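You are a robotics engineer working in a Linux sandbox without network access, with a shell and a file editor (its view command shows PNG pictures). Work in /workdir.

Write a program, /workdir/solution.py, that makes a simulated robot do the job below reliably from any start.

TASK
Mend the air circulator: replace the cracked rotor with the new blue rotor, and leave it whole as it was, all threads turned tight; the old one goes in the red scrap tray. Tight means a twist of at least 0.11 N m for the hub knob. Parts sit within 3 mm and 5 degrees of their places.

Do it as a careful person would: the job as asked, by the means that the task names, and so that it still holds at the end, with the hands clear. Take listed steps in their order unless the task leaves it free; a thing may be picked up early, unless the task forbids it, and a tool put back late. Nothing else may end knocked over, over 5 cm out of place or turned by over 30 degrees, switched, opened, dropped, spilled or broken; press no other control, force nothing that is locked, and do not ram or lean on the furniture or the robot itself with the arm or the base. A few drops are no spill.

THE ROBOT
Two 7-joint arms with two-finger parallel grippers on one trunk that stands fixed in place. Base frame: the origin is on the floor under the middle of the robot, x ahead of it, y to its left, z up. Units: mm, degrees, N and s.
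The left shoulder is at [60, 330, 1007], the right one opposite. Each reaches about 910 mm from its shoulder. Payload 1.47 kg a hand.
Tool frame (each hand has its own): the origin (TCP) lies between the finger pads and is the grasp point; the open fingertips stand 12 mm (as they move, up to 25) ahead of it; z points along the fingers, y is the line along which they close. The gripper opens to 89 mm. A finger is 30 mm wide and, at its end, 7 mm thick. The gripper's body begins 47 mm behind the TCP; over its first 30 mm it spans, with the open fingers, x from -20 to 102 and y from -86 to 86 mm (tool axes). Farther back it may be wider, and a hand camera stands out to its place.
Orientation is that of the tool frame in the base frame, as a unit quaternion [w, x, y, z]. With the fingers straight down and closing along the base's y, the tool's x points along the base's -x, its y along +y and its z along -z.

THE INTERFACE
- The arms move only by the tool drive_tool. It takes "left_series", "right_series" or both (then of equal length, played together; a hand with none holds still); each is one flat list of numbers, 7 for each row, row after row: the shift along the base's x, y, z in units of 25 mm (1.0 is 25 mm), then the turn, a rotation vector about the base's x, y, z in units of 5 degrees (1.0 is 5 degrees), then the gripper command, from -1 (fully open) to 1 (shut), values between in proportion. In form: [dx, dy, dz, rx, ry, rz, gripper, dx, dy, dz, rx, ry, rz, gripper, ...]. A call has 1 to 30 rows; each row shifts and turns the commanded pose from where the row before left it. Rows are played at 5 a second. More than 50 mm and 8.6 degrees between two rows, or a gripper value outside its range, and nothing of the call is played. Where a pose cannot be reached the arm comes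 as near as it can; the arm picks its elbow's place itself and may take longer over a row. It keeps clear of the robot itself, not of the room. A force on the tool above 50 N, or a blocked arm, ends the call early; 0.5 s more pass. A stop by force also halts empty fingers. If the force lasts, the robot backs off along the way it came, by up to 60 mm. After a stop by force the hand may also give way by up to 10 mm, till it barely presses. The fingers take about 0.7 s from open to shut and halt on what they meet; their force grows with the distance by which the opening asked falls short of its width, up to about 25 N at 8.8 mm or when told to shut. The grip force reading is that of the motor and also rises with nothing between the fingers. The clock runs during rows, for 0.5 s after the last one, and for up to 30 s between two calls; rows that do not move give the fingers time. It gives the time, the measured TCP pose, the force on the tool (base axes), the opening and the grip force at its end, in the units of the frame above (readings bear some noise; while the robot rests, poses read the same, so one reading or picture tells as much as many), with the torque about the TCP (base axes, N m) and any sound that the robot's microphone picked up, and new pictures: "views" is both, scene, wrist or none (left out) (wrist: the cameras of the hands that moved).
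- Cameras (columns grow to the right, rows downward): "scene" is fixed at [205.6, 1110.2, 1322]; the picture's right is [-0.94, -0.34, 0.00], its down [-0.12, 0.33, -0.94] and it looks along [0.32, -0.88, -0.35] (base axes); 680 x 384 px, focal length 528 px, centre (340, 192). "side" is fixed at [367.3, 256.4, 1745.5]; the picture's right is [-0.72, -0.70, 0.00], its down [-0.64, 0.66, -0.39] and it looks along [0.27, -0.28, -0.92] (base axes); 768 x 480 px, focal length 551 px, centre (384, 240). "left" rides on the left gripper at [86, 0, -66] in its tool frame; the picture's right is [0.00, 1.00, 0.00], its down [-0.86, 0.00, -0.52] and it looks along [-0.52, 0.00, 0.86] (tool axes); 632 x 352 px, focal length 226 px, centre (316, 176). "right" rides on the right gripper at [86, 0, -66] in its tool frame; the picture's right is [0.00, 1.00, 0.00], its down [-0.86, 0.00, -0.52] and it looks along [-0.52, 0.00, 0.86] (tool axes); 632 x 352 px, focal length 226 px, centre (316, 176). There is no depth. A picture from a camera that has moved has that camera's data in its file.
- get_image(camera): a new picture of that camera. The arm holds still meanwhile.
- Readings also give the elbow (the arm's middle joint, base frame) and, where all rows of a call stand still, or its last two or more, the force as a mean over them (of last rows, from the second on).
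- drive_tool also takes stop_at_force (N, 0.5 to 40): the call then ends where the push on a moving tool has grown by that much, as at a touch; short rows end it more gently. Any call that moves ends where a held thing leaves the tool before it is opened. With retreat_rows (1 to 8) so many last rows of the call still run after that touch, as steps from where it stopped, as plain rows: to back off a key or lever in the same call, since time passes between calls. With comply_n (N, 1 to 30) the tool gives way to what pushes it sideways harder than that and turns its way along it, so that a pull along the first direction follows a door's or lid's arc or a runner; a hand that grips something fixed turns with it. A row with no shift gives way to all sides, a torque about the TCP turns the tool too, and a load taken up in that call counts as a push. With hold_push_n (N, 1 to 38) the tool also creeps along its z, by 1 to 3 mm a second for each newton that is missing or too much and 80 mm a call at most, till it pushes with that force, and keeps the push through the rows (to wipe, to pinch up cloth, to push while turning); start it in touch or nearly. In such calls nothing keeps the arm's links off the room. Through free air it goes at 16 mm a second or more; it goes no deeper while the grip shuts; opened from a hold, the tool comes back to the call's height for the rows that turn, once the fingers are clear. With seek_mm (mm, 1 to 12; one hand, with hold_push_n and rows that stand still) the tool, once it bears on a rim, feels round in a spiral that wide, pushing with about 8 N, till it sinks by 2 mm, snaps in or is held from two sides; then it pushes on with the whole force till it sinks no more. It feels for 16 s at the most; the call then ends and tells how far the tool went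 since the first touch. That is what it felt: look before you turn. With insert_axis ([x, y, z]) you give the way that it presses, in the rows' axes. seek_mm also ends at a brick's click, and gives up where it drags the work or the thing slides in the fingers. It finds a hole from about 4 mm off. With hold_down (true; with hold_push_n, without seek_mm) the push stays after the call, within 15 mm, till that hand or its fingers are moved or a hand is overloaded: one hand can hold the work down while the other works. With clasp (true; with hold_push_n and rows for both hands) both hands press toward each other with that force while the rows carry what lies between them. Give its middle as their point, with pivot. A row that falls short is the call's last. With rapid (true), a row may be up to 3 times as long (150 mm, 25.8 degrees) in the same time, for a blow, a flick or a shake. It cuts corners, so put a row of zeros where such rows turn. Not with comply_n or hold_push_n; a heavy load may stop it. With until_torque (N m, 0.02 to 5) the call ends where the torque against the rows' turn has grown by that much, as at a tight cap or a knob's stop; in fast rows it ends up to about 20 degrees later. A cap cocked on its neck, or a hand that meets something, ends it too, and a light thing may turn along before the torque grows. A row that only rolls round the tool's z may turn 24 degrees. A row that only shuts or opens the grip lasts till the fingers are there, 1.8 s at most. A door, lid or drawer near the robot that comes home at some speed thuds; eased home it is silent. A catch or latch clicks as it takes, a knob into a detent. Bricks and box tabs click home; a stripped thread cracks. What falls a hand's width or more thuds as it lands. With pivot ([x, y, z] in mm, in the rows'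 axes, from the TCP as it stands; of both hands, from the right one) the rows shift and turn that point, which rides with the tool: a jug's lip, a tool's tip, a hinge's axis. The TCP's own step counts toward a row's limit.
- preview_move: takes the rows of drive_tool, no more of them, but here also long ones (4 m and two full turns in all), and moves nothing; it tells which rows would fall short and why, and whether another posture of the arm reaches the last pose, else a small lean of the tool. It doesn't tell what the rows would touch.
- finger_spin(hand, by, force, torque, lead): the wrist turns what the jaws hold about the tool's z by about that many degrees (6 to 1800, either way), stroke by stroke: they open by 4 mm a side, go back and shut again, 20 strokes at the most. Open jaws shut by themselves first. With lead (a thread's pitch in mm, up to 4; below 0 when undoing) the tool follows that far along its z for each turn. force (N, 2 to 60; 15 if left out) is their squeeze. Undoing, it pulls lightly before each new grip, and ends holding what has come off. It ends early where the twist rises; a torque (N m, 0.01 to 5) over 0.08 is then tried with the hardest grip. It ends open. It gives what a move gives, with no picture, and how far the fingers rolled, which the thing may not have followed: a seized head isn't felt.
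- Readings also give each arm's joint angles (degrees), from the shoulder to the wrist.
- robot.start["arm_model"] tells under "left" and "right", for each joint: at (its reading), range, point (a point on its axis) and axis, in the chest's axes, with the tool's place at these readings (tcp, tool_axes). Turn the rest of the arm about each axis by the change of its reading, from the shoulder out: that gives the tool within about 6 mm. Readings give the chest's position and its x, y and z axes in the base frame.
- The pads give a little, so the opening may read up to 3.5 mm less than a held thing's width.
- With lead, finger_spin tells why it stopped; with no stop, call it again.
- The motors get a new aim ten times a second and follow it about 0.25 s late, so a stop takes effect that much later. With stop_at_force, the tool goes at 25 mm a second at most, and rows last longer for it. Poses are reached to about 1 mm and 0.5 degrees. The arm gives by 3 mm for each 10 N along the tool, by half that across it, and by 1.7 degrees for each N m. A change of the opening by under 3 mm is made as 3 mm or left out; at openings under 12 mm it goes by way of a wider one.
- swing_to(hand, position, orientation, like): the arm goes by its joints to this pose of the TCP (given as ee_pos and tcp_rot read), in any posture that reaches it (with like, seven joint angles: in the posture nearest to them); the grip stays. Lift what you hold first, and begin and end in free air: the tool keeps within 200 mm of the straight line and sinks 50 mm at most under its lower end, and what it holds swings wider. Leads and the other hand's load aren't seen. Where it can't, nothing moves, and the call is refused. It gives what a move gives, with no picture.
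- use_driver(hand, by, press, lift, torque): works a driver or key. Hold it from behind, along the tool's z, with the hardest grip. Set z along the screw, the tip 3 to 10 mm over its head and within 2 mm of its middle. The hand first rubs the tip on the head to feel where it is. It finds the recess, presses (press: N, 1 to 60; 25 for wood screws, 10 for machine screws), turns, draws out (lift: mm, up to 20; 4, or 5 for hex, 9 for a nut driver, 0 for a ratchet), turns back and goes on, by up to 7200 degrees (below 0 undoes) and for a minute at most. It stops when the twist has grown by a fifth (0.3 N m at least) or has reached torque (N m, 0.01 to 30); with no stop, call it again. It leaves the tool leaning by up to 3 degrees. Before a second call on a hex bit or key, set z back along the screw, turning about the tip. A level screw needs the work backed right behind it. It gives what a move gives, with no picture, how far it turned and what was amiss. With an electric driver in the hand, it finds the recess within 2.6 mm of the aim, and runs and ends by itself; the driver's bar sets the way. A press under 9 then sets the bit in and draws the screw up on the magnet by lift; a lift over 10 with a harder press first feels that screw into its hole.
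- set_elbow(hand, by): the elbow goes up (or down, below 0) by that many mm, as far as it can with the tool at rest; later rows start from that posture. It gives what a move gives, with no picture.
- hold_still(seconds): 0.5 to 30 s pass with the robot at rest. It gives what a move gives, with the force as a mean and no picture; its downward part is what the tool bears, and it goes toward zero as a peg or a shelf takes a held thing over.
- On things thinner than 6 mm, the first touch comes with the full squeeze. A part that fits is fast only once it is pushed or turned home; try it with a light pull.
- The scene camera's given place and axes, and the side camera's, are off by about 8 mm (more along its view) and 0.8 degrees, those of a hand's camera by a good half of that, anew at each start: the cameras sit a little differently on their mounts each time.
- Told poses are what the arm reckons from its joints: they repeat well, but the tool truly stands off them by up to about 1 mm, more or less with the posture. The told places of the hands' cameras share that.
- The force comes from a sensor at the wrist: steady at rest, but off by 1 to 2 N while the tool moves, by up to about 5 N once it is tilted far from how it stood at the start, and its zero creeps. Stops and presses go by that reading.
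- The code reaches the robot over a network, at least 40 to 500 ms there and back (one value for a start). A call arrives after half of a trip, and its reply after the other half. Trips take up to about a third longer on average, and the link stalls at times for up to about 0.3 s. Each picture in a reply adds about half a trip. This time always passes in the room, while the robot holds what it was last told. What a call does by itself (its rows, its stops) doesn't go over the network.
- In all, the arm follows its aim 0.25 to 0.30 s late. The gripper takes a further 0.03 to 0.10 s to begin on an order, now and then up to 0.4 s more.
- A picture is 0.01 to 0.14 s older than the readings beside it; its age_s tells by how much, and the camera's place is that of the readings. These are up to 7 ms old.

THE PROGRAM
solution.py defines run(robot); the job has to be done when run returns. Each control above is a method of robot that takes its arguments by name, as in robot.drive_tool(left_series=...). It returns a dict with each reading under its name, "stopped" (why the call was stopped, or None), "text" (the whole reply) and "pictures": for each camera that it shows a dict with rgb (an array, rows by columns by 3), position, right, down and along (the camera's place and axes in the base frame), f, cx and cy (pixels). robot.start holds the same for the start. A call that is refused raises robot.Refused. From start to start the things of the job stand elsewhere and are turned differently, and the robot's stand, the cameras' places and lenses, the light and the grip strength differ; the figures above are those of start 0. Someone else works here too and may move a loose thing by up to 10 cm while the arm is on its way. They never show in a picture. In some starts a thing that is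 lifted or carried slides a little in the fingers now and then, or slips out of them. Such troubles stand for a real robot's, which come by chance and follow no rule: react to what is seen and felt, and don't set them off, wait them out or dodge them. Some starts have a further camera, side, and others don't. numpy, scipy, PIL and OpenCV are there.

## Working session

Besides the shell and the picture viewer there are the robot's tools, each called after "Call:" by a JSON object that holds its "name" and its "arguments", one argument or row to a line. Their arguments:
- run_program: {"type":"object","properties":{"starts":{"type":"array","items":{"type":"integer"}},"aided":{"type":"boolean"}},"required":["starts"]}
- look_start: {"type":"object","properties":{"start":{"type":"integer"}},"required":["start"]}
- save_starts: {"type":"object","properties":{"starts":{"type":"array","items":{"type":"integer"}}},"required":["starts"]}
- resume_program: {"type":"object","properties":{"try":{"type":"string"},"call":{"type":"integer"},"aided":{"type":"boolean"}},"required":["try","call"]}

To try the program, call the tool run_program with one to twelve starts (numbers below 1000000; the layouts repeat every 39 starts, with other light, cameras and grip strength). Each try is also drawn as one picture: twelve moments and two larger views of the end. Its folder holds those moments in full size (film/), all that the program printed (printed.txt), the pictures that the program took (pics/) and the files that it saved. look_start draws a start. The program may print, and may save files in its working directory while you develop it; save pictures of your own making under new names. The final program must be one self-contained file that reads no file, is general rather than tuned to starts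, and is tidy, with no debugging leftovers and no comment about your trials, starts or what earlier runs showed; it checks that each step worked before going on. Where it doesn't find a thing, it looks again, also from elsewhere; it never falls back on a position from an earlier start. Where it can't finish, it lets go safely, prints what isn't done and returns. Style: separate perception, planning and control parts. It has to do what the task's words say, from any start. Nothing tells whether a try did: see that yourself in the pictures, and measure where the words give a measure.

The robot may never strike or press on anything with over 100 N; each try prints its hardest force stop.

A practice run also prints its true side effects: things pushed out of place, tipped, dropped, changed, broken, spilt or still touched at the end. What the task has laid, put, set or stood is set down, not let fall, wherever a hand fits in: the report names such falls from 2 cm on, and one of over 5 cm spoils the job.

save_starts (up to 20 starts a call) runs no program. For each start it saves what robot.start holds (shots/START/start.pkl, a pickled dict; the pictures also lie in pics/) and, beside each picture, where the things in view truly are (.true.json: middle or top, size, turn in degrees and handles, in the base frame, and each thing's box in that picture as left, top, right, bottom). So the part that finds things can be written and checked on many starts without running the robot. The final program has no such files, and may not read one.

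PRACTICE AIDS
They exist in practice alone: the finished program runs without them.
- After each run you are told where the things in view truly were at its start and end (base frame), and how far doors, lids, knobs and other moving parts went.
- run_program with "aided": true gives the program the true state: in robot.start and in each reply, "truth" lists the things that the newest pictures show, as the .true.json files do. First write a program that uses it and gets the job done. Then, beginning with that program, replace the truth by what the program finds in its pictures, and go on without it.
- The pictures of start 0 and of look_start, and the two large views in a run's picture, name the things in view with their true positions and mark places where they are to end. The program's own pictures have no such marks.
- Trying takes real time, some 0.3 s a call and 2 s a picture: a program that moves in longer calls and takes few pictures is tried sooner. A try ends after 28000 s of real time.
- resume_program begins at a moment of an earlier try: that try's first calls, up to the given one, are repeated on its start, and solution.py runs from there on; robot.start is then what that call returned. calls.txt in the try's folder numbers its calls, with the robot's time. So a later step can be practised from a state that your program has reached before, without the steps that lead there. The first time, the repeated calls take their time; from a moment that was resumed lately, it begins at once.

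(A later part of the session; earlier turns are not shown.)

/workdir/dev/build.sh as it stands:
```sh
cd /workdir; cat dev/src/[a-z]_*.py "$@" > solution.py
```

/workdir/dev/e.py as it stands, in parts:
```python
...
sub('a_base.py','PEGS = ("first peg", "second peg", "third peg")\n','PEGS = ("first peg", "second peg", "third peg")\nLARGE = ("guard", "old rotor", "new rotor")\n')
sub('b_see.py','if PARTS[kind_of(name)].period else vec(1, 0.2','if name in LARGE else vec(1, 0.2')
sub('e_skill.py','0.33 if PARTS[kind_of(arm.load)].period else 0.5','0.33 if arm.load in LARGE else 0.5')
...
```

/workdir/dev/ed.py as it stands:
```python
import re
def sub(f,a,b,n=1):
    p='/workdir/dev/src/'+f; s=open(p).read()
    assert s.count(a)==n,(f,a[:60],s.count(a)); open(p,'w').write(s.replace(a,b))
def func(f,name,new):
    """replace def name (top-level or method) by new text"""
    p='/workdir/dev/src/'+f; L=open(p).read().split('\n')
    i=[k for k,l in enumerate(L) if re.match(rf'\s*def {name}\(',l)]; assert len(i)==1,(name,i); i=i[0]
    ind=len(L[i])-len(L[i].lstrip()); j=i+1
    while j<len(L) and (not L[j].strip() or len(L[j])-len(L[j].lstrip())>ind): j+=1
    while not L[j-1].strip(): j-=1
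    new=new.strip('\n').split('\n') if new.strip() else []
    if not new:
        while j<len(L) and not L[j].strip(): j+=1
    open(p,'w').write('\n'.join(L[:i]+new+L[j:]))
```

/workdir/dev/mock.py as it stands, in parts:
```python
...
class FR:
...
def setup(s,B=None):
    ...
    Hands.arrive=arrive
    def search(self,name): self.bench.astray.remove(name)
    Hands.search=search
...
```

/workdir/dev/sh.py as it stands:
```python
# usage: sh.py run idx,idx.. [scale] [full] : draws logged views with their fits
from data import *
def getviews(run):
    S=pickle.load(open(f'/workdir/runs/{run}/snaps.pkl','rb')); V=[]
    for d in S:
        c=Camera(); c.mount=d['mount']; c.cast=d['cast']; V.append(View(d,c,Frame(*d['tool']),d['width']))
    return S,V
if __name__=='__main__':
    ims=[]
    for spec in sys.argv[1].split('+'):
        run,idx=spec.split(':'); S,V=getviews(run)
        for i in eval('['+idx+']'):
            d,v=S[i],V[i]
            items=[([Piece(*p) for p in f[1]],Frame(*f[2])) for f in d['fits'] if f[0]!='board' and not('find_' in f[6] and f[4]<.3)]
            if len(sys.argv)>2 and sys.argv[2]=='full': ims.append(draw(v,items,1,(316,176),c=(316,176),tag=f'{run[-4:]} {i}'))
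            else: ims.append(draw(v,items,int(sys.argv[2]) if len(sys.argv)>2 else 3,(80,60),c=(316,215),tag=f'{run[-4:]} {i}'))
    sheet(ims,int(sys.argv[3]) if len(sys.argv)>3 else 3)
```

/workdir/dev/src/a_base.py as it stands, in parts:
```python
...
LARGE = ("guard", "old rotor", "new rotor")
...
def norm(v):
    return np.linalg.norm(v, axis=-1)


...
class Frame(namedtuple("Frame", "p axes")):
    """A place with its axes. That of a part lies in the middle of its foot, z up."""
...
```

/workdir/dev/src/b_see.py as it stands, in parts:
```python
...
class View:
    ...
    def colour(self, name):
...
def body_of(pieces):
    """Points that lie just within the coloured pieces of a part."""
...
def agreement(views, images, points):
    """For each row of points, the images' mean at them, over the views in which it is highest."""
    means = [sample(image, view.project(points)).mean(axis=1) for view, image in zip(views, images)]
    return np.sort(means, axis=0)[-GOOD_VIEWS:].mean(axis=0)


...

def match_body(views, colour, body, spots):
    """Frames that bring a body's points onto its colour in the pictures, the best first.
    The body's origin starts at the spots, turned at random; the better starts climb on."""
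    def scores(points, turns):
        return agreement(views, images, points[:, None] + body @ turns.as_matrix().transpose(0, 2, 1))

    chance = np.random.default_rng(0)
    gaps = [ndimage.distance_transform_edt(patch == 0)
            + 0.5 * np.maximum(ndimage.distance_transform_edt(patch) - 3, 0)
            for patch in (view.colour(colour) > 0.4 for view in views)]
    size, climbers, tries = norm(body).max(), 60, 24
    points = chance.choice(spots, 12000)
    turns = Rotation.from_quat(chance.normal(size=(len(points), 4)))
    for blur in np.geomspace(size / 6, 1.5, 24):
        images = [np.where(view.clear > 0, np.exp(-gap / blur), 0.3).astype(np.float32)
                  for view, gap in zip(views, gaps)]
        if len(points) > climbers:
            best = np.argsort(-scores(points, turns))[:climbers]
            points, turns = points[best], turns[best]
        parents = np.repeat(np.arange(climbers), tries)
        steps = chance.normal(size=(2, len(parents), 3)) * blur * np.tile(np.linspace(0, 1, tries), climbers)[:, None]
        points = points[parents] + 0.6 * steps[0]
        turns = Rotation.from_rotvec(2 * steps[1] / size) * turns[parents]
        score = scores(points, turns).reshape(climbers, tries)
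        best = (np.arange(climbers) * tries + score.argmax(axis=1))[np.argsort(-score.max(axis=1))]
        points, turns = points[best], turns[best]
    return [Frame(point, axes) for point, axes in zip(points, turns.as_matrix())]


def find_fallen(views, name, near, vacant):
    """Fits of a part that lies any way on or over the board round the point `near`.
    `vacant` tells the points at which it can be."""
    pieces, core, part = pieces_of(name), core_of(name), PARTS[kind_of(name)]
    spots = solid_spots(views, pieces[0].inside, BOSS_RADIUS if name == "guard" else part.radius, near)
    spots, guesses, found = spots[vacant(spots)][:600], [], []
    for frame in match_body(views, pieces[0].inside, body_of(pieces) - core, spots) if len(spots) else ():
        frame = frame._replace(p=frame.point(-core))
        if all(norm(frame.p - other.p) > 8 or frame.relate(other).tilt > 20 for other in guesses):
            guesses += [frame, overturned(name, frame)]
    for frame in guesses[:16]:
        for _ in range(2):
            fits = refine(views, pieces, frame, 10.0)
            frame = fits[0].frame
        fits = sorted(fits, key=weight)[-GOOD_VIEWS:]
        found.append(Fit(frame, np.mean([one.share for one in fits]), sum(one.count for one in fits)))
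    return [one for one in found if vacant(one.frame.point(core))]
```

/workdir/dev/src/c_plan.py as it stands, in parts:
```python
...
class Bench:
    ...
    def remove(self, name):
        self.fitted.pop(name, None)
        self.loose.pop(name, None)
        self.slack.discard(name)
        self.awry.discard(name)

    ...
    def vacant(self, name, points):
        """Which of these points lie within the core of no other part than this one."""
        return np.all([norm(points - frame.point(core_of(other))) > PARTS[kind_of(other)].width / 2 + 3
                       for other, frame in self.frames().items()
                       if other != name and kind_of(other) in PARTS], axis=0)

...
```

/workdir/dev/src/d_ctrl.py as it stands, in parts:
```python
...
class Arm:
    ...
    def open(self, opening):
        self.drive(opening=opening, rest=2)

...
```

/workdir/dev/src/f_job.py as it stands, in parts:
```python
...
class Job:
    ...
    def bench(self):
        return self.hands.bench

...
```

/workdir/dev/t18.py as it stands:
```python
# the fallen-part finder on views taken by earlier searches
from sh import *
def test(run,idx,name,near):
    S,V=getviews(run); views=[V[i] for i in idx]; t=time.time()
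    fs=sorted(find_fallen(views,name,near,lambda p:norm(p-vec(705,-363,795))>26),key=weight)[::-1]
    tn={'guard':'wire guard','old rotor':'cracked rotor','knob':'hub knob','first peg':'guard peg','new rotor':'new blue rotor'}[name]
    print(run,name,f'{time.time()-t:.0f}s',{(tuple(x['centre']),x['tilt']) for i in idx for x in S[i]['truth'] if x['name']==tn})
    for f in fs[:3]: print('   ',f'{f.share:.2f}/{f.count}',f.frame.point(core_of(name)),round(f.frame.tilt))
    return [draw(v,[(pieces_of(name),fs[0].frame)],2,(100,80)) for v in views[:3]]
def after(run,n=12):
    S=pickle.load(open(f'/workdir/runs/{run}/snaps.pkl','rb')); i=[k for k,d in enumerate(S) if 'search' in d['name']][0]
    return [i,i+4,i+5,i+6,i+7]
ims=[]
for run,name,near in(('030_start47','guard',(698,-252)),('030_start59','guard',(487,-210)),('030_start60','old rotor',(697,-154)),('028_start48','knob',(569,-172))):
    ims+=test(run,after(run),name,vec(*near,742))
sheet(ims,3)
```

```bash
cd /workdir/dev; export OMP_NUM_THREADS=1 OPENBLAS_NUM_THREADS=1; python - <<'E'
from ed import *
func('b_see.py','match_body','''
def match_body(views, colour, body, spots, most_tilt):
    """Frames that bring a body's points onto the rims of its colour in the pictures, the
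    best first. From the spots, at all tilts, climbers try random steps that get ever shorter."""
    gaps = [ndimage.distance_transform_edt(~patch)
            + 0.5 * np.maximum(ndimage.distance_transform_edt(patch) - 3, 0)
            for patch in (view.colour(colour) > 0.4 for view in views)]
    chance, size, climbers, tries = np.random.default_rng(0), norm(body).max(), 60, 24
    points, angles = chance.choice(spots, 200 * climbers), chance.uniform(0, 360, (200 * climbers, 3))
    angles[:, 1] = np.linspace(0, most_tilt, len(angles))
    turns = Rotation.from_euler("zxz", angles, degrees=True)
    for blur in np.geomspace(size / 6, 1.5, 25):
        images = [np.where(view.clear > 0, np.exp(-gap / blur), 0.3).astype(np.float32)
                  for view, gap in zip(views, gaps)]
        bodies = points[:, None] + body @ turns.as_matrix().transpose(0, 2, 1)
        score = agreement(views, images, bodies).reshape(climbers, -1)
        best = np.arange(climbers) * score.shape[1] + score.argmax(axis=1)
        parents = np.repeat(best[np.argsort(-score.max(axis=1))], tries)
        steps = chance.normal(size=(2, len(parents), 3)) * blur
        steps *= np.tile(np.linspace(0, 1, tries), climbers)[:, None]
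        points = points[parents] + 0.6 * steps[0]
        turns = Rotation.from_rotvec(2 * steps[1] / size) * turns[parents]
    return [Frame(point, axes) for point, axes in zip(points[::tries], turns[::tries].as_matrix())]
''')
sub('b_see.py','''    spots, guesses, found = spots[vacant(spots)][:600], [], []
    for frame in match_body(views, pieces[0].inside, body_of(pieces) - core, spots) if len(spots) else ():
''','''    spots, guesses, found = spots[vacant(spots)][:1500 if name in LARGE else 600], [], []
    if not len(spots):
        return []
    for frame in match_body(views, pieces[0].inside, body_of(pieces) - core, spots, 70 if name in LARGE else 180):
''')
E
python t18.py
```

```text
030_start47 guard 9s {((709.0, -193.0, 821.0), 44)}
    0.64/682 [ 696.91 -202.07  839.3 ] 44
    0.64/681 [ 696.91 -202.07  839.3 ] 44
    0.21/182 [ 694.94 -159.32  818.75] 5
030_start59 guard 9s {((501.0, -209.0, 878.0), 0)}
    0.59/657 [ 487.36 -209.25  897.91] 0
    0.59/653 [ 487.3  -209.27  897.96] 0
    0.41/459 [ 487.24 -210.8   896.46] 2
030_start60 old rotor 8s {((698.0, -154.0, 847.0), 0)}
    0.58/776 [ 697.98 -153.65  845.57] 0
    0.09/120 [ 697.65 -154.92  845.61] 175
    0.10/76 [ 747.95 -165.63  748.85] 95
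028_start48 knob 5s {((516.0, -213.0, 842.0), 65)}Traceback (most recent call last):
  File "/workdir/dev/t18.py", line 15, in <module>
    ims+=test(run,after(run),name,vec(*near,742))
         ~~~~^^^^^^^^^^^^^^^^^^^^^^^^^^^^^^^^^^^^
  File "/workdir/dev/t18.py", line 9, in test
    return [draw(v,[(pieces_of(name),fs[0].frame)],2,(100,80)) for v in views[:3]]
                                     ~~^^^
IndexError: list index out of range
```

```bash
cd /workdir/dev; export OMP_NUM_THREADS=1 OPENBLAS_NUM_THREADS=1; python - <<'E'
s=open('mock.py').read()
s=s.replace("def search(self,name): self.bench.astray.remove(name)","def search(self,name): self.bench.astray.remove(name); self.bench.awry.discard(name)")
open('mock.py','w').write(s)
E
timeout 560 python mock.py 'range(39)' x 2>&1 | cut -c1-420
```

```text
7 sec:r-42/0.0 >S0.6 fir:r-42/0.0 >S0.4 thi:r-17/0.3 >BED0.8 gua:r0/0.0 >[71,76]0.0 kno:r0/0.0 >[115,-79]0.1 old:l0/0.0 >[73,334]0.2 new:r0/0.4 >F0.0 kno:r0/0.1 >F0.0 gua:r0/0.0 >F0.0 thi:r60/0.6 >F0.0 thi:r-10/0.0 >F0.3 fir:r-42/0.4 >F0.0 sec:r-42/0.6 >F0.0 21s
13 thi:r-42/0.1 >S0.4 sec:r-42/0.1 >S0.3 fir:r0/0.2 >BED0.6 gua:r8/0.1 >[,70,-365]0.4 kno:r0/0.0 >[46,-63]0.1 old:r0/0.0 >[-69,,0]0.0 new:r8/0.0 >F0.1 kno:r0/0.1 >F0.0 gua:r8/0.4 >F0.1 fir:r60/0.4 >F0.1 fir:r0/0.1 >F0.2 sec:r-42/0.3 >F0.1 thi:r-42/0.4 >F0.1 old:l0/0.0 >[71,334]0.1 23s
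15 sec:r-42/0.1 >S1.1 thi:r-42/0.1 >S0.5 fir:r10/0.0 >BED0.3 gua:r14/0.1 >[,41,-366]0.6 kno:r0/0.0 >[-115,-380]0.1 old:r0/0.0 >[-115,,0]0.0 new:r8/0.3 >F0.0 kno:r0/0.1 >F0.0 gua:r14/0.6 >F0.1 fir:r60/0.3 >F0.1 fir:r10/0.1 >F0.0 thi:r-42/0.5 >F0.1 sec:r-42/1.1 >F0.1 old:l14/0.1 >[69,335]0.1 36s
18 thi:r-42/0.0 >S0.1 fir:r-17/0.0 >S0.1 sec:r-30/0.3 >BED0.4 gua:r0/0.0 >[-28,-350]0.1 kno:r0/0.0 >[115,-206]0.0 old:l0/0.0 >[69,335]0.1 new:r0/0.0 >F0.0 kno:r0/0.0 >F0.0 gua:r0/0.1 >F0.0 fir:r-17/0.1 >F0.0 sec:r60/0.2 >F0.3 thi:r-42/0.1 >F0.0 19s
24 thi:r-17/0.2 >S0.2 sec:r0/0.1 >S0.2 fir:r-10/0.1 >BED0.4 gua:r0/0.0 >[,14,-335]0.0 kno:r0/0.0 >[-115,,48]0.0 old:l8/0.1 >[72,335]0.0 new:r14/0.2 >F0.1 kno:r0/0.0 >F0.0 gua:r0/0.0 >F0.0 sec:r0/0.2 >F0.1 fir:r60/0.2 >S0.0 fir:r0/0.2 >F0.1 thi:r-17/0.2 >F0.2 24s
36 thi:r-42/0.1 >S0.6 sec:r-30/0.1 >S0.3 fir:r0/0.1 >BED0.6 gua:r8/0.0 >[,70,-365]0.4 kno:r0/0.0 >[-115,-380]0.2 old:r0/0.0 >[-23,16]0.0 new:r8/0.0 >F0.0 kno:r0/0.2 >F0.0 gua:r8/0.4 >F0.0 fir:r60/0.4 >F0.1 fir:r0/0.1 >F0.1 sec:r-30/0.3 >F0.1 thi:r-42/0.6 >F0.1 old:l8/0.0 >[69,335]0.0 29s
```

```bash
cd /workdir; sh dev/build.sh dev/dbg.py; python -c "import ast;ast.parse(open('solution.py').read())"; wc -l solution.py
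```

```text
2387 solution.py
```

Call:
{"name": "run_program", "arguments": {
  "starts": [47,59,60,48,55,62,64,65,66,68,69,70],
  "aided": true
}}

```text
start 47: the program ran to its end; ended at 553 s after 150 calls; force stops 0; side effects: wf worn is still touched; picture: runs/031_start47/film.png
truly, at the start (base frame, mm): circulator motor middle [705.0, -54.0, 807.0], turned -111.0 degrees; new blue rotor middle [618.0, 162.0, 757.0], turned -90.0 degrees; wire guard middle [705.0, -54.0, 878.0], turned -111.0 degrees; hub knob middle [692.0, -49.0, 873.0], turned -111.0 degrees; guard peg middle [790.0, -87.0, 858.0], turned -111.0 degrees; guard peg middle [676.0, 54.0, 858.0], turned -111.0 degrees; guard peg middle [612.0, -115.0, 858.0], turned -111.0 degrees; cracked rotor middle [692.0, -49.0, 847.0], turned -111.0 degrees; scrap top [770.0, 325.0, 746.0], turned -90.0 degrees
truly, at the end (base frame, mm): circulator motor middle [705.0, -54.0, 807.0], turned -112.0 degrees; new blue rotor middle [618.0, 162.0, 757.0], turned -90.0 degrees; wire guard middle [728.0, -304.0, 770.0], turned -111.0 degrees; hub knob middle [632.0, -199.0, 753.0], turned 150.0 degrees; guard peg middle [566.0, -159.0, 760.0], turned 9.0 degrees; guard peg middle [565.0, -260.0, 760.0], turned -99.0 degrees; guard peg middle [565.0, -209.0, 760.0], turned -131.0 degrees; cracked rotor middle [392.0, -449.0, 1082.0], turned -118.0 degrees; scrap top [770.0, 325.0, 746.0], turned -90.0 degrees
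take off the old rotor: the left hand lost what it held
take off the old rotor: there is no room for the old rotor
take off the old rotor: there is no room for the old rotor
take off the old rotor: there is no room for the old rotor
take off the old rotor: there is no room for the old rotor
take off the old rotor: there is no room for the old rotor
take off the old rotor: there is no room for the old rotor
take off the old rotor: there is no room for the old rotor
clear the hands: there is no room for the old rotor
clear the hands: there is no room for the old rotor
clear the hands: there is no room for the old rotor
Not done: take off the old rotor; fit the new rotor; screw the knob tight; fit the guard; press the pegs home; put the old rotor in the scrap tray

start 59: the program ran to its end; ended at 1123 s after 306 calls; force stops 0; side effects: none; picture: runs/031_start59/film.png
truly, at the start (base frame, mm): circulator motor middle [501.0, -210.0, 807.0], turned -87.0 degrees; new blue rotor middle [414.0, 128.0, 757.0], turned -90.0 degrees; wire guard middle [501.0, -210.0, 878.0], turned -87.0 degrees; hub knob middle [487.0, -210.0, 873.0], turned -87.0 degrees; guard peg middle [591.0, -205.0, 858.0], turned -87.0 degrees; guard peg middle [431.0, -123.0, 858.0], turned -87.0 degrees; guard peg middle [440.0, -303.0, 858.0], turned -87.0 degrees; cracked rotor middle [487.0, -210.0, 847.0], turned -87.0 degrees; scrap top [566.0, 291.0, 746.0], turned -90.0 degrees; blue job board middle [496.0, -44.0, 743.0], turned -90.0 degrees; red scrap tray middle [566.0, 291.0, 758.0], turned -90.0 degrees
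truly, at the end (base frame, mm): circulator motor middle [503.0, -209.0, 807.0], turned -87.0 degrees; new blue rotor middle [489.0, -210.0, 847.0], turned -87.0 degrees; wire guard middle [503.0, -210.0, 878.0], turned -87.0 degrees; hub knob middle [489.0, -210.0, 873.0], turned -90.0 degrees; guard peg middle [593.0, -204.0, 858.0], turned -90.0 degrees; guard peg middle [432.0, -123.0, 858.0], turned -81.0 degrees; guard peg middle [442.0, -303.0, 858.0], turned -86.0 degrees; cracked rotor middle [566.0, 291.0, 761.0], turned -12.0 degrees; scrap top [566.0, 291.0, 746.0], turned -90.0 degrees; red scrap tray middle [566.0, 291.0, 758.0], turned -90.0 degrees
take off the old rotor: the left hand lost what it held
The circulator is mended.

start 60: the program ran to its end; ended at 892 s after 272 calls; force stops 0; side effects: none; picture: runs/031_start60/film.png
truly, at the start (base frame, mm): circulator motor middle [712.0, -155.0, 807.0], turned -94.0 degrees; new blue rotor middle [549.0, 80.0, 757.0], turned -165.0 degrees; wire guard middle [712.0, -155.0, 878.0], turned -94.0 degrees; hub knob middle [698.0, -154.0, 873.0], turned -94.0 degrees; guard peg middle [802.0, -160.0, 858.0], turned -94.0 degrees; guard peg middle [652.0, -61.0, 858.0], turned -94.0 degrees; guard peg middle [641.0, -241.0, 858.0], turned -94.0 degrees; cracked rotor middle [698.0, -154.0, 847.0], turned -94.0 degrees; scrap top [751.0, 236.0, 746.0], turned -89.0 degrees
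truly, at the end (base frame, mm): circulator motor middle [711.0, -154.0, 807.0], turned -93.0 degrees; new blue rotor middle [697.0, -153.0, 847.0], turned 177.0 degrees; wire guard middle [711.0, -154.0, 878.0], turned -93.0 degrees; hub knob middle [697.0, -153.0, 873.0], turned -91.0 degrees; guard peg middle [801.0, -159.0, 858.0], turned 87.0 degrees; guard peg middle [650.0, -60.0, 858.0], turned -92.0 degrees; guard peg middle [640.0, -240.0, 858.0], turned -94.0 degrees; cracked rotor middle [751.0, 235.0, 761.0], turned -33.0 degrees; scrap top [751.0, 236.0, 746.0], turned -89.0 degrees
The circulator is mended.

start 48: the program ran to its end; ended at 893 s after 255 calls; force stops 0; side effects: none; picture: runs/031_start48/film.png
truly, at the start (base frame, mm): circulator motor middle [581.0, -177.0, 807.0], turned -107.0 degrees; new blue rotor middle [509.0, 76.0, 757.0], turned -88.0 degrees; wire guard middle [581.0, -177.0, 878.0], turned -107.0 degrees; hub knob middle [568.0, -173.0, 873.0], turned -107.0 degrees; guard peg middle [667.0, -204.0, 858.0], turned -107.0 degrees; guard peg middle [545.0, -71.0, 858.0], turned -107.0 degrees; guard peg middle [492.0, -244.0, 858.0], turned -107.0 degrees; cracked rotor middle [568.0, -173.0, 847.0], turned -107.0 degrees; scrap top [709.0, 240.0, 746.0], turned -91.0 degrees
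truly, at the end (base frame, mm): circulator motor middle [580.0, -180.0, 807.0], turned -108.0 degrees; new blue rotor middle [567.0, -176.0, 847.0], turned -108.0 degrees; wire guard middle [579.0, -180.0, 878.0], turned -108.0 degrees; hub knob middle [567.0, -176.0, 873.0], turned -110.0 degrees; guard peg middle [666.0, -207.0, 858.0], turned -109.0 degrees; guard peg middle [544.0, -74.0, 859.0], turned -108.0 degrees; guard peg middle [490.0, -246.0, 858.0], turned -110.0 degrees; cracked rotor middle [710.0, 240.0, 761.0], turned -122.0 degrees; scrap top [709.0, 240.0, 746.0], turned -91.0 degrees
The circulator is mended.

start 55: the program ran to its end; ended at 934 s after 277 calls; force stops 0; side effects: none; picture: runs/031_start55/film.png
truly, at the start (base frame, mm): circulator motor middle [593.0, -49.0, 807.0], turned -60.0 degrees; new blue rotor middle [507.0, 194.0, 757.0], turned -91.0 degrees; wire guard middle [593.0, -49.0, 878.0], turned -60.0 degrees; hub knob middle [581.0, -56.0, 873.0], turned -60.0 degrees; guard peg middle [671.0, -4.0, 858.0], turned -60.0 degrees; guard peg middle [491.0, -5.0, 858.0], turned -60.0 degrees; guard peg middle [581.0, -160.0, 858.0], turned -60.0 degrees; cracked rotor middle [581.0, -56.0, 847.0], turned -60.0 degrees; scrap top [661.0, 355.0, 746.0], turned -91.0 degrees; blue job board middle [587.0, 21.0, 743.0], turned -91.0 degrees; red scrap tray middle [661.0, 355.0, 758.0], turned -91.0 degrees
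truly, at the end (base frame, mm): circulator motor middle [593.0, -49.0, 807.0], turned -61.0 degrees; new blue rotor middle [581.0, -55.0, 847.0], turned -150.0 degrees; wire guard middle [593.0, -49.0, 878.0], turned -61.0 degrees; hub knob middle [581.0, -56.0, 873.0], turned 95.0 degrees; guard peg middle [672.0, -6.0, 858.0], turned 175.0 degrees; guard peg middle [492.0, -2.0, 858.0], turned -60.0 degrees; guard peg middle [578.0, -160.0, 858.0], turned -61.0 degrees; cracked rotor middle [662.0, 354.0, 761.0], turned -31.0 degrees; scrap top [662.0, 355.0, 746.0], turned -91.0 degrees
take off the guard: the right hand lost what it held
The circulator is mended.

start 62: the program ran to its end; ended at 917 s after 272 calls; force stops 0; side effects: none; picture: runs/031_start62/film.png
truly, at the start (base frame, mm): circulator motor middle [477.0, -162.0, 807.0], turned -131.0 degrees; new blue rotor middle [418.0, 112.0, 757.0], turned -90.0 degrees; wire guard middle [477.0, -162.0, 878.0], turned -131.0 degrees; hub knob middle [467.0, -153.0, 873.0], turned -131.0 degrees; guard peg middle [545.0, -222.0, 858.0], turned -131.0 degrees; guard peg middle [487.0, -51.0, 858.0], turned -131.0 degrees; guard peg middle [368.0, -186.0, 858.0], turned -131.0 degrees; cracked rotor middle [467.0, -153.0, 847.0], turned -131.0 degrees; scrap top [570.0, 275.0, 746.0], turned -90.0 degrees; blue job board middle [500.0, -60.0, 743.0], turned -90.0 degrees; red scrap tray middle [570.0, 275.0, 758.0], turned -90.0 degrees
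truly, at the end (base frame, mm): circulator motor middle [477.0, -163.0, 807.0], turned -132.0 degrees; new blue rotor middle [467.0, -153.0, 847.0], turned -131.0 degrees; wire guard middle [476.0, -162.0, 878.0], turned -132.0 degrees; hub knob middle [466.0, -153.0, 873.0], turned -136.0 degrees; guard peg middle [544.0, -222.0, 858.0], turned -150.0 degrees; guard peg middle [487.0, -51.0, 858.0], turned -143.0 degrees; guard peg middle [367.0, -186.0, 858.0], turned -130.0 degrees; cracked rotor middle [570.0, 275.0, 761.0], turned -87.0 degrees; scrap top [570.0, 275.0, 746.0], turned -90.0 degrees
fit the guard: the guard is not where it was
The circulator is mended.

start 64: the program ran to its end; ended at 859 s after 260 calls; force stops 0; side effects: none; picture: runs/031_start64/film.png
truly, at the start (base frame, mm): circulator motor middle [568.0, -135.0, 807.0], turned -97.0 degrees; new blue rotor middle [451.0, 118.0, 757.0], turned 32.0 degrees; wire guard middle [568.0, -135.0, 878.0], turned -97.0 degrees; hub knob middle [554.0, -133.0, 873.0], turned -97.0 degrees; guard peg middle [658.0, -145.0, 858.0], turned -97.0 degrees; guard peg middle [514.0, -37.0, 858.0], turned -97.0 degrees; guard peg middle [492.0, -216.0, 858.0], turned -97.0 degrees; cracked rotor middle [554.0, -133.0, 847.0], turned -97.0 degrees; scrap top [657.0, 285.0, 746.0], turned -89.0 degrees; blue job board middle [591.0, -51.0, 743.0], turned -89.0 degrees
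truly, at the end (base frame, mm): circulator motor middle [568.0, -134.0, 807.0], turned -98.0 degrees; new blue rotor middle [554.0, -132.0, 847.0], turned -8.0 degrees; wire guard middle [568.0, -134.0, 878.0], turned -98.0 degrees; hub knob middle [554.0, -132.0, 873.0], turned 74.0 degrees; guard peg middle [657.0, -146.0, 858.0], turned -99.0 degrees; guard peg middle [514.0, -36.0, 858.0], turned -106.0 degrees; guard peg middle [490.0, -215.0, 858.0], turned -112.0 degrees; cracked rotor middle [658.0, 286.0, 761.0], turned 9.0 degrees; scrap top [657.0, 285.0, 746.0], turned -89.0 degrees
The circulator is mended.

start 65: the program ran to its end; ended at 907 s after 273 calls; force stops 0; side effects: none; picture: runs/031_start65/film.png
truly, at the start (base frame, mm): circulator motor middle [600.0, -201.0, 807.0], turned -120.0 degrees; new blue rotor middle [554.0, 79.0, 757.0], turned -90.0 degrees; wire guard middle [600.0, -201.0, 878.0], turned -120.0 degrees; hub knob middle [588.0, -194.0, 873.0], turned -120.0 degrees; guard peg middle [678.0, -246.0, 858.0], turned -120.0 degrees; guard peg middle [587.0, -90.0, 858.0], turned -120.0 degrees; guard peg middle [498.0, -247.0, 858.0], turned -120.0 degrees; cracked rotor middle [588.0, -194.0, 847.0], turned -120.0 degrees; scrap top [705.0, 243.0, 746.0], turned -90.0 degrees; blue job board middle [637.0, -93.0, 743.0], turned -90.0 degrees
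truly, at the end (base frame, mm): circulator motor middle [600.0, -203.0, 807.0], turned -122.0 degrees; new blue rotor middle [589.0, -196.0, 847.0], turned -122.0 degrees; wire guard middle [600.0, -204.0, 878.0], turned -122.0 degrees; hub knob middle [589.0, -196.0, 873.0], turned 58.0 degrees; guard peg middle [677.0, -251.0, 858.0], turned -124.0 degrees; guard peg middle [591.0, -92.0, 859.0], turned -118.0 degrees; guard peg middle [497.0, -246.0, 858.0], turned -120.0 degrees; cracked rotor middle [706.0, 243.0, 761.0], turned -135.0 degrees; scrap top [705.0, 243.0, 746.0], turned -90.0 degrees
The circulator is mended.

start 66: the program ran to its end; ended at 965 s after 284 calls; force stops 0; side effects: none; picture: runs/031_start66/film.png
truly, at the start (base frame, mm): circulator motor middle [586.0, -187.0, 807.0], turned -99.0 degrees; new blue rotor middle [568.0, 62.0, 757.0], turned -90.0 degrees; wire guard middle [586.0, -187.0, 878.0], turned -99.0 degrees; hub knob middle [573.0, -184.0, 873.0], turned -99.0 degrees; guard peg middle [675.0, -201.0, 858.0], turned -99.0 degrees; guard peg middle [536.0, -87.0, 858.0], turned -99.0 degrees; guard peg middle [507.0, -265.0, 858.0], turned -99.0 degrees; cracked rotor middle [573.0, -184.0, 847.0], turned -99.0 degrees; scrap top [720.0, 225.0, 746.0], turned -90.0 degrees; blue job board middle [650.0, -110.0, 743.0], turned -90.0 degrees; red scrap tray middle [720.0, 225.0, 758.0], turned -90.0 degrees
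truly, at the end (base frame, mm): circulator motor middle [587.0, -186.0, 807.0], turned -99.0 degrees; new blue rotor middle [574.0, -184.0, 847.0], turned -99.0 degrees; wire guard middle [587.0, -187.0, 878.0], turned -100.0 degrees; hub knob middle [573.0, -184.0, 873.0], turned -90.0 degrees; guard peg middle [676.0, -201.0, 858.0], turned -102.0 degrees; guard peg middle [537.0, -87.0, 858.0], turned -99.0 degrees; guard peg middle [508.0, -265.0, 858.0], turned -99.0 degrees; cracked rotor middle [721.0, 225.0, 761.0], turned -113.0 degrees; scrap top [720.0, 225.0, 746.0], turned -90.0 degrees
The circulator is mended.

start 68: the program ran to its end; ended at 964 s after 283 calls; force stops 0; side effects: none; picture: runs/031_start68/film.png
truly, at the start (base frame, mm): circulator motor middle [678.0, -213.0, 807.0], turned -115.0 degrees; new blue rotor middle [608.0, 72.0, 757.0], turned -91.0 degrees; wire guard middle [678.0, -213.0, 878.0], turned -115.0 degrees; hub knob middle [666.0, -207.0, 873.0], turned -115.0 degrees; guard peg middle [760.0, -251.0, 858.0], turned -115.0 degrees; guard peg middle [657.0, -103.0, 858.0], turned -115.0 degrees; guard peg middle [580.0, -266.0, 858.0], turned -115.0 degrees; cracked rotor middle [666.0, -207.0, 847.0], turned -115.0 degrees; scrap top [761.0, 234.0, 746.0], turned -91.0 degrees
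truly, at the end (base frame, mm): circulator motor middle [680.0, -214.0, 807.0], turned -117.0 degrees; new blue rotor middle [667.0, -208.0, 847.0], turned -116.0 degrees; wire guard middle [679.0, -214.0, 878.0], turned -117.0 degrees; hub knob middle [667.0, -208.0, 873.0], turned -120.0 degrees; guard peg middle [760.0, -254.0, 858.0], turned -111.0 degrees; guard peg middle [661.0, -104.0, 858.0], turned -116.0 degrees; guard peg middle [580.0, -265.0, 858.0], turned -2.0 degrees; cracked rotor middle [761.0, 235.0, 761.0], turned -41.0 degrees; scrap top [761.0, 234.0, 746.0], turned -91.0 degrees
take out the pegs: the third peg does not go into the socket
The circulator is mended.

start 69: the program ran to its end; ended at 916 s after 268 calls; force stops 0; side effects: none; picture: runs/031_start69/film.png
truly, at the start (base frame, mm): circulator motor middle [667.0, -223.0, 807.0], turned -116.0 degrees; new blue rotor middle [529.0, 128.0, 757.0], turned -104.0 degrees; wire guard middle [667.0, -223.0, 878.0], turned -116.0 degrees; hub knob middle [655.0, -217.0, 873.0], turned -116.0 degrees; guard peg middle [749.0, -262.0, 858.0], turned -116.0 degrees; guard peg middle [647.0, -114.0, 858.0], turned -116.0 degrees; guard peg middle [569.0, -276.0, 858.0], turned -116.0 degrees; cracked rotor middle [655.0, -217.0, 847.0], turned -116.0 degrees; scrap top [720.0, 225.0, 746.0], turned -90.0 degrees; blue job board middle [650.0, -110.0, 743.0], turned -90.0 degrees
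truly, at the end (base frame, mm): circulator motor middle [666.0, -224.0, 807.0], turned -115.0 degrees; new blue rotor middle [654.0, -218.0, 847.0], turned -115.0 degrees; wire guard middle [666.0, -223.0, 878.0], turned -115.0 degrees; guard peg middle [747.0, -262.0, 858.0], turned -115.0 degrees; guard peg middle [645.0, -114.0, 858.0], turned -118.0 degrees; guard peg middle [568.0, -277.0, 858.0], turned -116.0 degrees; cracked rotor middle [721.0, 225.0, 761.0], turned -26.0 degrees; scrap top [720.0, 225.0, 746.0], turned -90.0 degrees
The circulator is mended.

start 70: the program ran to its end; ended at 949 s after 269 calls; force stops 0; side effects: none; picture: runs/031_start70/film.png
truly, at the start (base frame, mm): circulator motor middle [696.0, -140.0, 807.0], turned -66.0 degrees; new blue rotor middle [618.0, 112.0, 757.0], turned -90.0 degrees; wire guard middle [696.0, -140.0, 878.0], turned -66.0 degrees; hub knob middle [683.0, -146.0, 873.0], turned -66.0 degrees; guard peg middle [778.0, -104.0, 858.0], turned -66.0 degrees; guard peg middle [599.0, -84.0, 858.0], turned -66.0 degrees; guard peg middle [671.0, -249.0, 858.0], turned -66.0 degrees; cracked rotor middle [683.0, -146.0, 847.0], turned -66.0 degrees; scrap top [770.0, 275.0, 746.0], turned -90.0 degrees
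truly, at the end (base frame, mm): circulator motor middle [697.0, -140.0, 807.0], turned -66.0 degrees; new blue rotor middle [684.0, -145.0, 847.0], turned -156.0 degrees; wire guard middle [697.0, -139.0, 878.0], turned -66.0 degrees; guard peg middle [779.0, -103.0, 858.0], turned -59.0 degrees; guard peg middle [600.0, -85.0, 858.0], turned 88.0 degrees; guard peg middle [675.0, -249.0, 858.0], turned -66.0 degrees; cracked rotor middle [770.0, 276.0, 761.0], turned -21.0 degrees; scrap top [770.0, 275.0, 746.0], turned -90.0 degrees
The circulator is mended.
```

```bash
cd /workdir/runs; grep -h FELT 031_*/log.txt; for s in 47 59 55; do echo == $s; grep -n -B3 -A32 '!!!!!.*lost' 031_start$s/log.txt | cut -c1-200 | grep -v 'LOOK\|move<travel<views'; done
```

```text
  60.9 FELT 742.22 -> 742.26
  58.5 FELT 740.8 -> 742.06
  57.2 FELT 740.34 -> 742.46
  68.7 FELT 741.29 -> 741.86
  56.8 FELT 741.0 -> 741.36
  60.0 FELT 741.68 -> 742.36
  60.7 FELT 741.92 -> 742.06
  56.8 FELT 741.84 -> 742.16
  92.7 FELT 740.85 -> 742.46
  55.8 FELT 742.56 -> 742.66
  60.0 FELT 741.96 -> 742.06
  57.8 FELT 742.23 -> 742.46
== 47
162- 482.6 l drive<shut<grasp<pick_up  [691.1, -48.1, 878.8] [-30.0, 14.0] F [-0.0, 0.0, 1.0] w 41.2 
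163- 485.4 l drive<lift<pick_up<take {'stop_at_force': 16} [691.2, -47.5, 926.4] [-30.0, 14.0] F [0.0, 0.0, 0.0] w 41.2 
164- 487.0 l drive<back_out<travel<arrive  [668.6, -35.0, 972.2] [-30.0, 14.0] F [0.0, 0.0, 1.0] w 14.8 ['stopped in row 3 (left hand): the held thing left the tool']
165: 487.0 !!!!! the left hand lost what it held
166- 488.6 l drive<open<recover<attempt  [668.5, -35.0, 971.9] [-30.0, 14.0] F [0.0, 0.0, 0.0] w 30.0 
167- 489.6 l drive<back_out<recover<attempt  [668.9, -35.4, 971.9] [-31.0, 14.0] F [0.0, -0.0, 1.0] w 30.0 
168- 494.4 l drive<move<travel<park  [379.8, 479.5, 1111.1] [0.0, 25.0] F [0.0, 0.0, 2.0] w 30.0 
180- 519.1    fallen old rotor 0.70/937 at [653.5, -30.2, 871.2] tilt 18
181- 519.1    fallen old rotor 0.11/145 at [653.9, -30.3, 870.3] tilt 162
182- 519.1    truth [([653.0, -31.0, 872.0], 18)]
183- 534.7 r drive<move<travel<grasp  [643.5, -31.2, 970.8] [8.0, 18.0] F [-0.0, -1.0, -0.0] w 58.0 
184- 537.5 r drive<grasp<pick_up<restore_order {'stop_at_force': 8} [644.9, -31.0, 924.8] [8.0, 18.0] F [-1.0, -1.0, -0.0] w 58.0 
186- 537.5    fit old rotor fit_near<see 0.54/255 moved [0.0, -0.1, -0.2] 0.0 err [0.5, 0.7, -1.0] yaw -1.5 tilt 17.7/18
187- 539.3 r drive<move<grasp<pick_up  [644.9, -31.0, 925.1] [8.0, 18.0] F [-1.0, -1.0, -1.0] w 58.0 
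188- 541.5 r drive<grasp<pick_up<restore_order {'stop_at_force': 5} [644.9, -31.7, 899.0] [8.0, 18.0] F [-0.0, -1.0, -0.0] w 58.0 
189- 543.1 r drive<shut<grasp<pick_up  [644.9, -31.6, 899.2] [8.0, 18.0] F [-0.0, -1.0, -0.0] w 42.0 
190- 546.5 r drive<lift<pick_up<restore_order {'stop_at_force': 16} [643.5, -31.4, 939.2] [8.0, 18.0] F [-0.0, -1.0, -1.0] w 42.0 
191- 547.8 r drive<back_out<recover<attempt  [643.6, -31.4, 969.5] [8.0, 18.0] F [-0.0, -1.0, -1.0] w 42.0 
192- 547.8 !!!!! there is no room for the old rotor
193- 547.8 !!!!! there is no room for the old rotor
194- 547.8 !!!!! there is no room for the old rotor
195- 553.2 r drive<move<travel<park  [379.7, -449.0, 1109.2] [0.0, 25.0] F [-0.0, -1.0, -1.0] w 42.0 
== 59
163- 519.2 l drive<grasp<pick_up<take {'stop_at_force': 5} [487.6, -208.5, 877.9] [-45.0, 8.0] F [-0.0, 0.0, -0.0] w 58.0 
164- 521.0 l drive<shut<grasp<pick_up  [487.3, -208.8, 878.4] [-45.0, 8.0] F [-2.0, -0.0, -0.0] w 40.8 
165- 523.8 l drive<lift<pick_up<take {'stop_at_force': 16} [487.7, -208.7, 921.7] [-45.0, 8.0] F [-0.0, 0.0, -0.0] w 0.0 ['stopped in row 10 (left hand): the held thing left the tool']
166: 523.8 !!!!! the left hand lost what it held
167- 525.6 l drive<open<recover<attempt  [487.8, -208.8, 922.1] [-45.0, 8.0] F [-0.0, 0.0, -0.0] w 30.0 
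168- 527.2 l drive<back_out<recover<attempt  [487.7, -209.0, 956.0] [-45.0, 8.0] F [-0.0, 0.0, -0.0] w 30.0 
169- 533.1 l drive<move<travel<park  [379.5, 480.4, 1110.2] [-0.0, 25.0] F [-0.0, 0.0, -0.0] w 30.0 
181- 559.2    fallen old rotor 0.55/648 at [487.8, -208.9, 846.5] tilt 0
182- 559.2    fallen old rotor 0.54/644 at [487.8, -208.9, 846.5] tilt 0
183- 559.2    truth [([488.0, -210.0, 847.0], 0)]
184- 574.8 r drive<move<travel<grasp  [487.2, -209.3, 954.1] [-0.0, 0.0] F [-0.0, -0.0, 0.0] w 58.0 
185- 578.5 r drive<grasp<pick_up<restore_order {'stop_at_force': 8} [487.7, -209.2, 891.8] [-0.0, 0.0] F [-0.0, 0.0, 0.0] w 58.0 
187- 578.5    fit old rotor fit_near<see 0.51/257 moved [-0.4, -0.0, -0.3] 0.1 err [-0.6, 1.1, -0.8] yaw 0.0 tilt 0.3/0
188- 580.9 r drive<move<grasp<pick_up  [486.6, -208.3, 891.8] [-0.0, 0.0] F [0.0, 0.0, -0.0] w 58.0 
189- 582.7 r drive<grasp<pick_up<restore_order {'stop_at_force': 5} [486.9, -208.2, 875.8] [-0.0, 0.0] F [-0.0, 0.0, 0.0] w 58.0 
190- 584.6 r drive<shut<grasp<pick_up  [487.5, -209.4, 876.4] [-0.0, -0.0] F [-2.0, -2.0, 1.0] w 42.0 
191- 587.6 r drive<lift<pick_up<restore_order {'stop_at_force': 16} [487.5, -208.6, 923.5] [-0.0, -0.0] F [-1.0, 0.0, -0.0] w 42.0 
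192- 589.8 r drive<back_out<travel<arrive  [487.1, -208.9, 953.9] [-0.0, -0.0] F [-0.0, 0.0, -0.0] w 42.0 
193- 593.5 r drive<move<travel<arrive  [381.4, -26.6, 831.8] [45.0, 0.0] F [-0.0, 0.0, -0.0] w 42.0 
195- 593.5    fit old rotor fit_held<see_held 0.60/287 moved [-0.4, 0.5, -0.4] 1.4 err [-0.4, 0.5, -0.9] yaw -0.3 tilt 0.4/1
196- 593.5    fit old rotor fit_held<see_held 0.60/287 moved [-0.0, 0.0, -0.0] 0.0 err [-0.5, 0.5, -0.9] yaw -0.3 tilt 0.4/1
197- 596.1 r drive<move<hover<set_down  [381.6, -27.3, 802.1] [44.0, 1.0] F [-0.0, -0.0, -0.0] w 42.0 
198- 598.5 r drive<lower<set_down<set_aside {'stop_at_force': 3.0} [382.2, -28.0, 786.4] [44.0, 1.0] F [-0.0, 0.0, 0.0] w 42.0 ['stopped in row 6 (right hand): TOUCH']
== 55
103- 167.7 r drive<grasp<pick_up<take {'stop_at_force': 5} [579.1, -55.4, 918.5] [-30.0, 0.0] F [0.0, 0.0, -0.0] w 61.5 
104- 169.5 r drive<shut<grasp<pick_up  [579.0, -55.3, 918.6] [-30.0, 0.0] F [0.0, 0.0, 0.0] w 45.1 
105- 170.9 r drive<lift<pick_up<take {'stop_at_force': 16} [579.1, -55.8, 939.3] [-30.0, 0.0] F [0.0, -0.0, -1.0] w 15.5 ['stopped in row 5 (right hand): the held thing left the tool']
106: 170.9 !!!!! the right hand lost what it held
107- 172.4 r drive<open<recover<attempt  [578.9, -55.5, 939.3] [-30.0, -0.0] F [1.0, 0.0, -0.0] w 30.0 
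108- 173.9 r drive<back_out<recover<attempt  [578.4, -55.5, 990.3] [-30.0, 0.0] F [0.0, -0.0, -0.0] w 30.0 
120- 196.1    fallen guard 0.61/704 at [578.5, -69.1, 878.6] tilt 0
121- 196.1    fallen guard 0.43/489 at [578.0, -68.6, 877.5] tilt 1
122- 196.1    truth [([592.0, -49.0, 878.0], 0)]
123- 214.2 r drive<move<travel<grasp  [578.4, -54.5, 989.8] [-0.0, -0.0] F [0.0, -0.0, -0.0] w 61.5 
124- 217.3 r drive<grasp<pick_up<restore_order {'stop_at_force': 8} [578.6, -54.5, 936.0] [-0.0, -0.0] F [0.0, -0.0, -0.0] w 61.5 
126- 217.3    fit guard fit_near<see 0.56/213 moved [0.3, 0.2, -0.1] 0.1 err [-0.8, 1.0, 0.5] yaw 0.4 tilt 0.1/0
127- 218.9 r drive<move<grasp<pick_up  [578.6, -54.5, 936.3] [-0.0, -0.0] F [0.0, -0.0, -0.0] w 61.5 
128- 220.6 r drive<grasp<pick_up<restore_order {'stop_at_force': 5} [578.8, -54.4, 918.2] [-0.0, -0.0] F [-0.0, 0.0, -0.0] w 61.5 
129- 222.1 r drive<shut<grasp<pick_up  [578.8, -55.3, 918.6] [-0.0, -0.0] F [1.0, -3.0, -0.0] w 45.6 
130- 224.5 r drive<lift<pick_up<restore_order {'stop_at_force': 16} [578.6, -54.5, 960.3] [-0.0, -0.0] F [0.0, 0.0, -2.0] w 45.6 
131- 226.1 r drive<back_out<travel<arrive  [578.7, -54.5, 989.6] [-0.0, -0.0] F [-0.0, -0.0, -2.0] w 45.6 
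132- 229.6 r drive<move<travel<arrive  [654.1, -283.0, 857.8] [-0.0, -0.0] F [0.0, 0.0, -2.0] w 45.6 
134- 229.6    fit guard fit_held<see_held 0.53/186 moved [0.2, 0.5, -0.2] 0.4 err [-0.3, 0.2, 1.0] yaw 0.3 tilt 0.4/0
135- 229.6    fit guard fit_held<see_held 0.55/191 moved [0.0, -0.0, -0.0] 0.1 err [-0.3, 0.2, 1.0] yaw 0.3 tilt 0.4/0
136- 231.2 r drive<move<hover<set_down  [653.9, -283.8, 827.7] [-0.0, -0.0] F [0.0, 0.0, -2.0] w 45.6 
137- 233.2 r drive<lower<set_down<set_aside {'stop_at_force': 3.0} [654.3, -283.9, 810.9] [-0.0, -0.0] F [1.0, 0.0, -1.0] w 45.6 ['stopped in row 7 (right hand): TOUCH']
138- 234.5 r drive<open<let_go<set_down  [654.3, -283.9, 811.0] [-0.0, -0.0] F [0.0, 0.0, -0.0] w 61.9 
```

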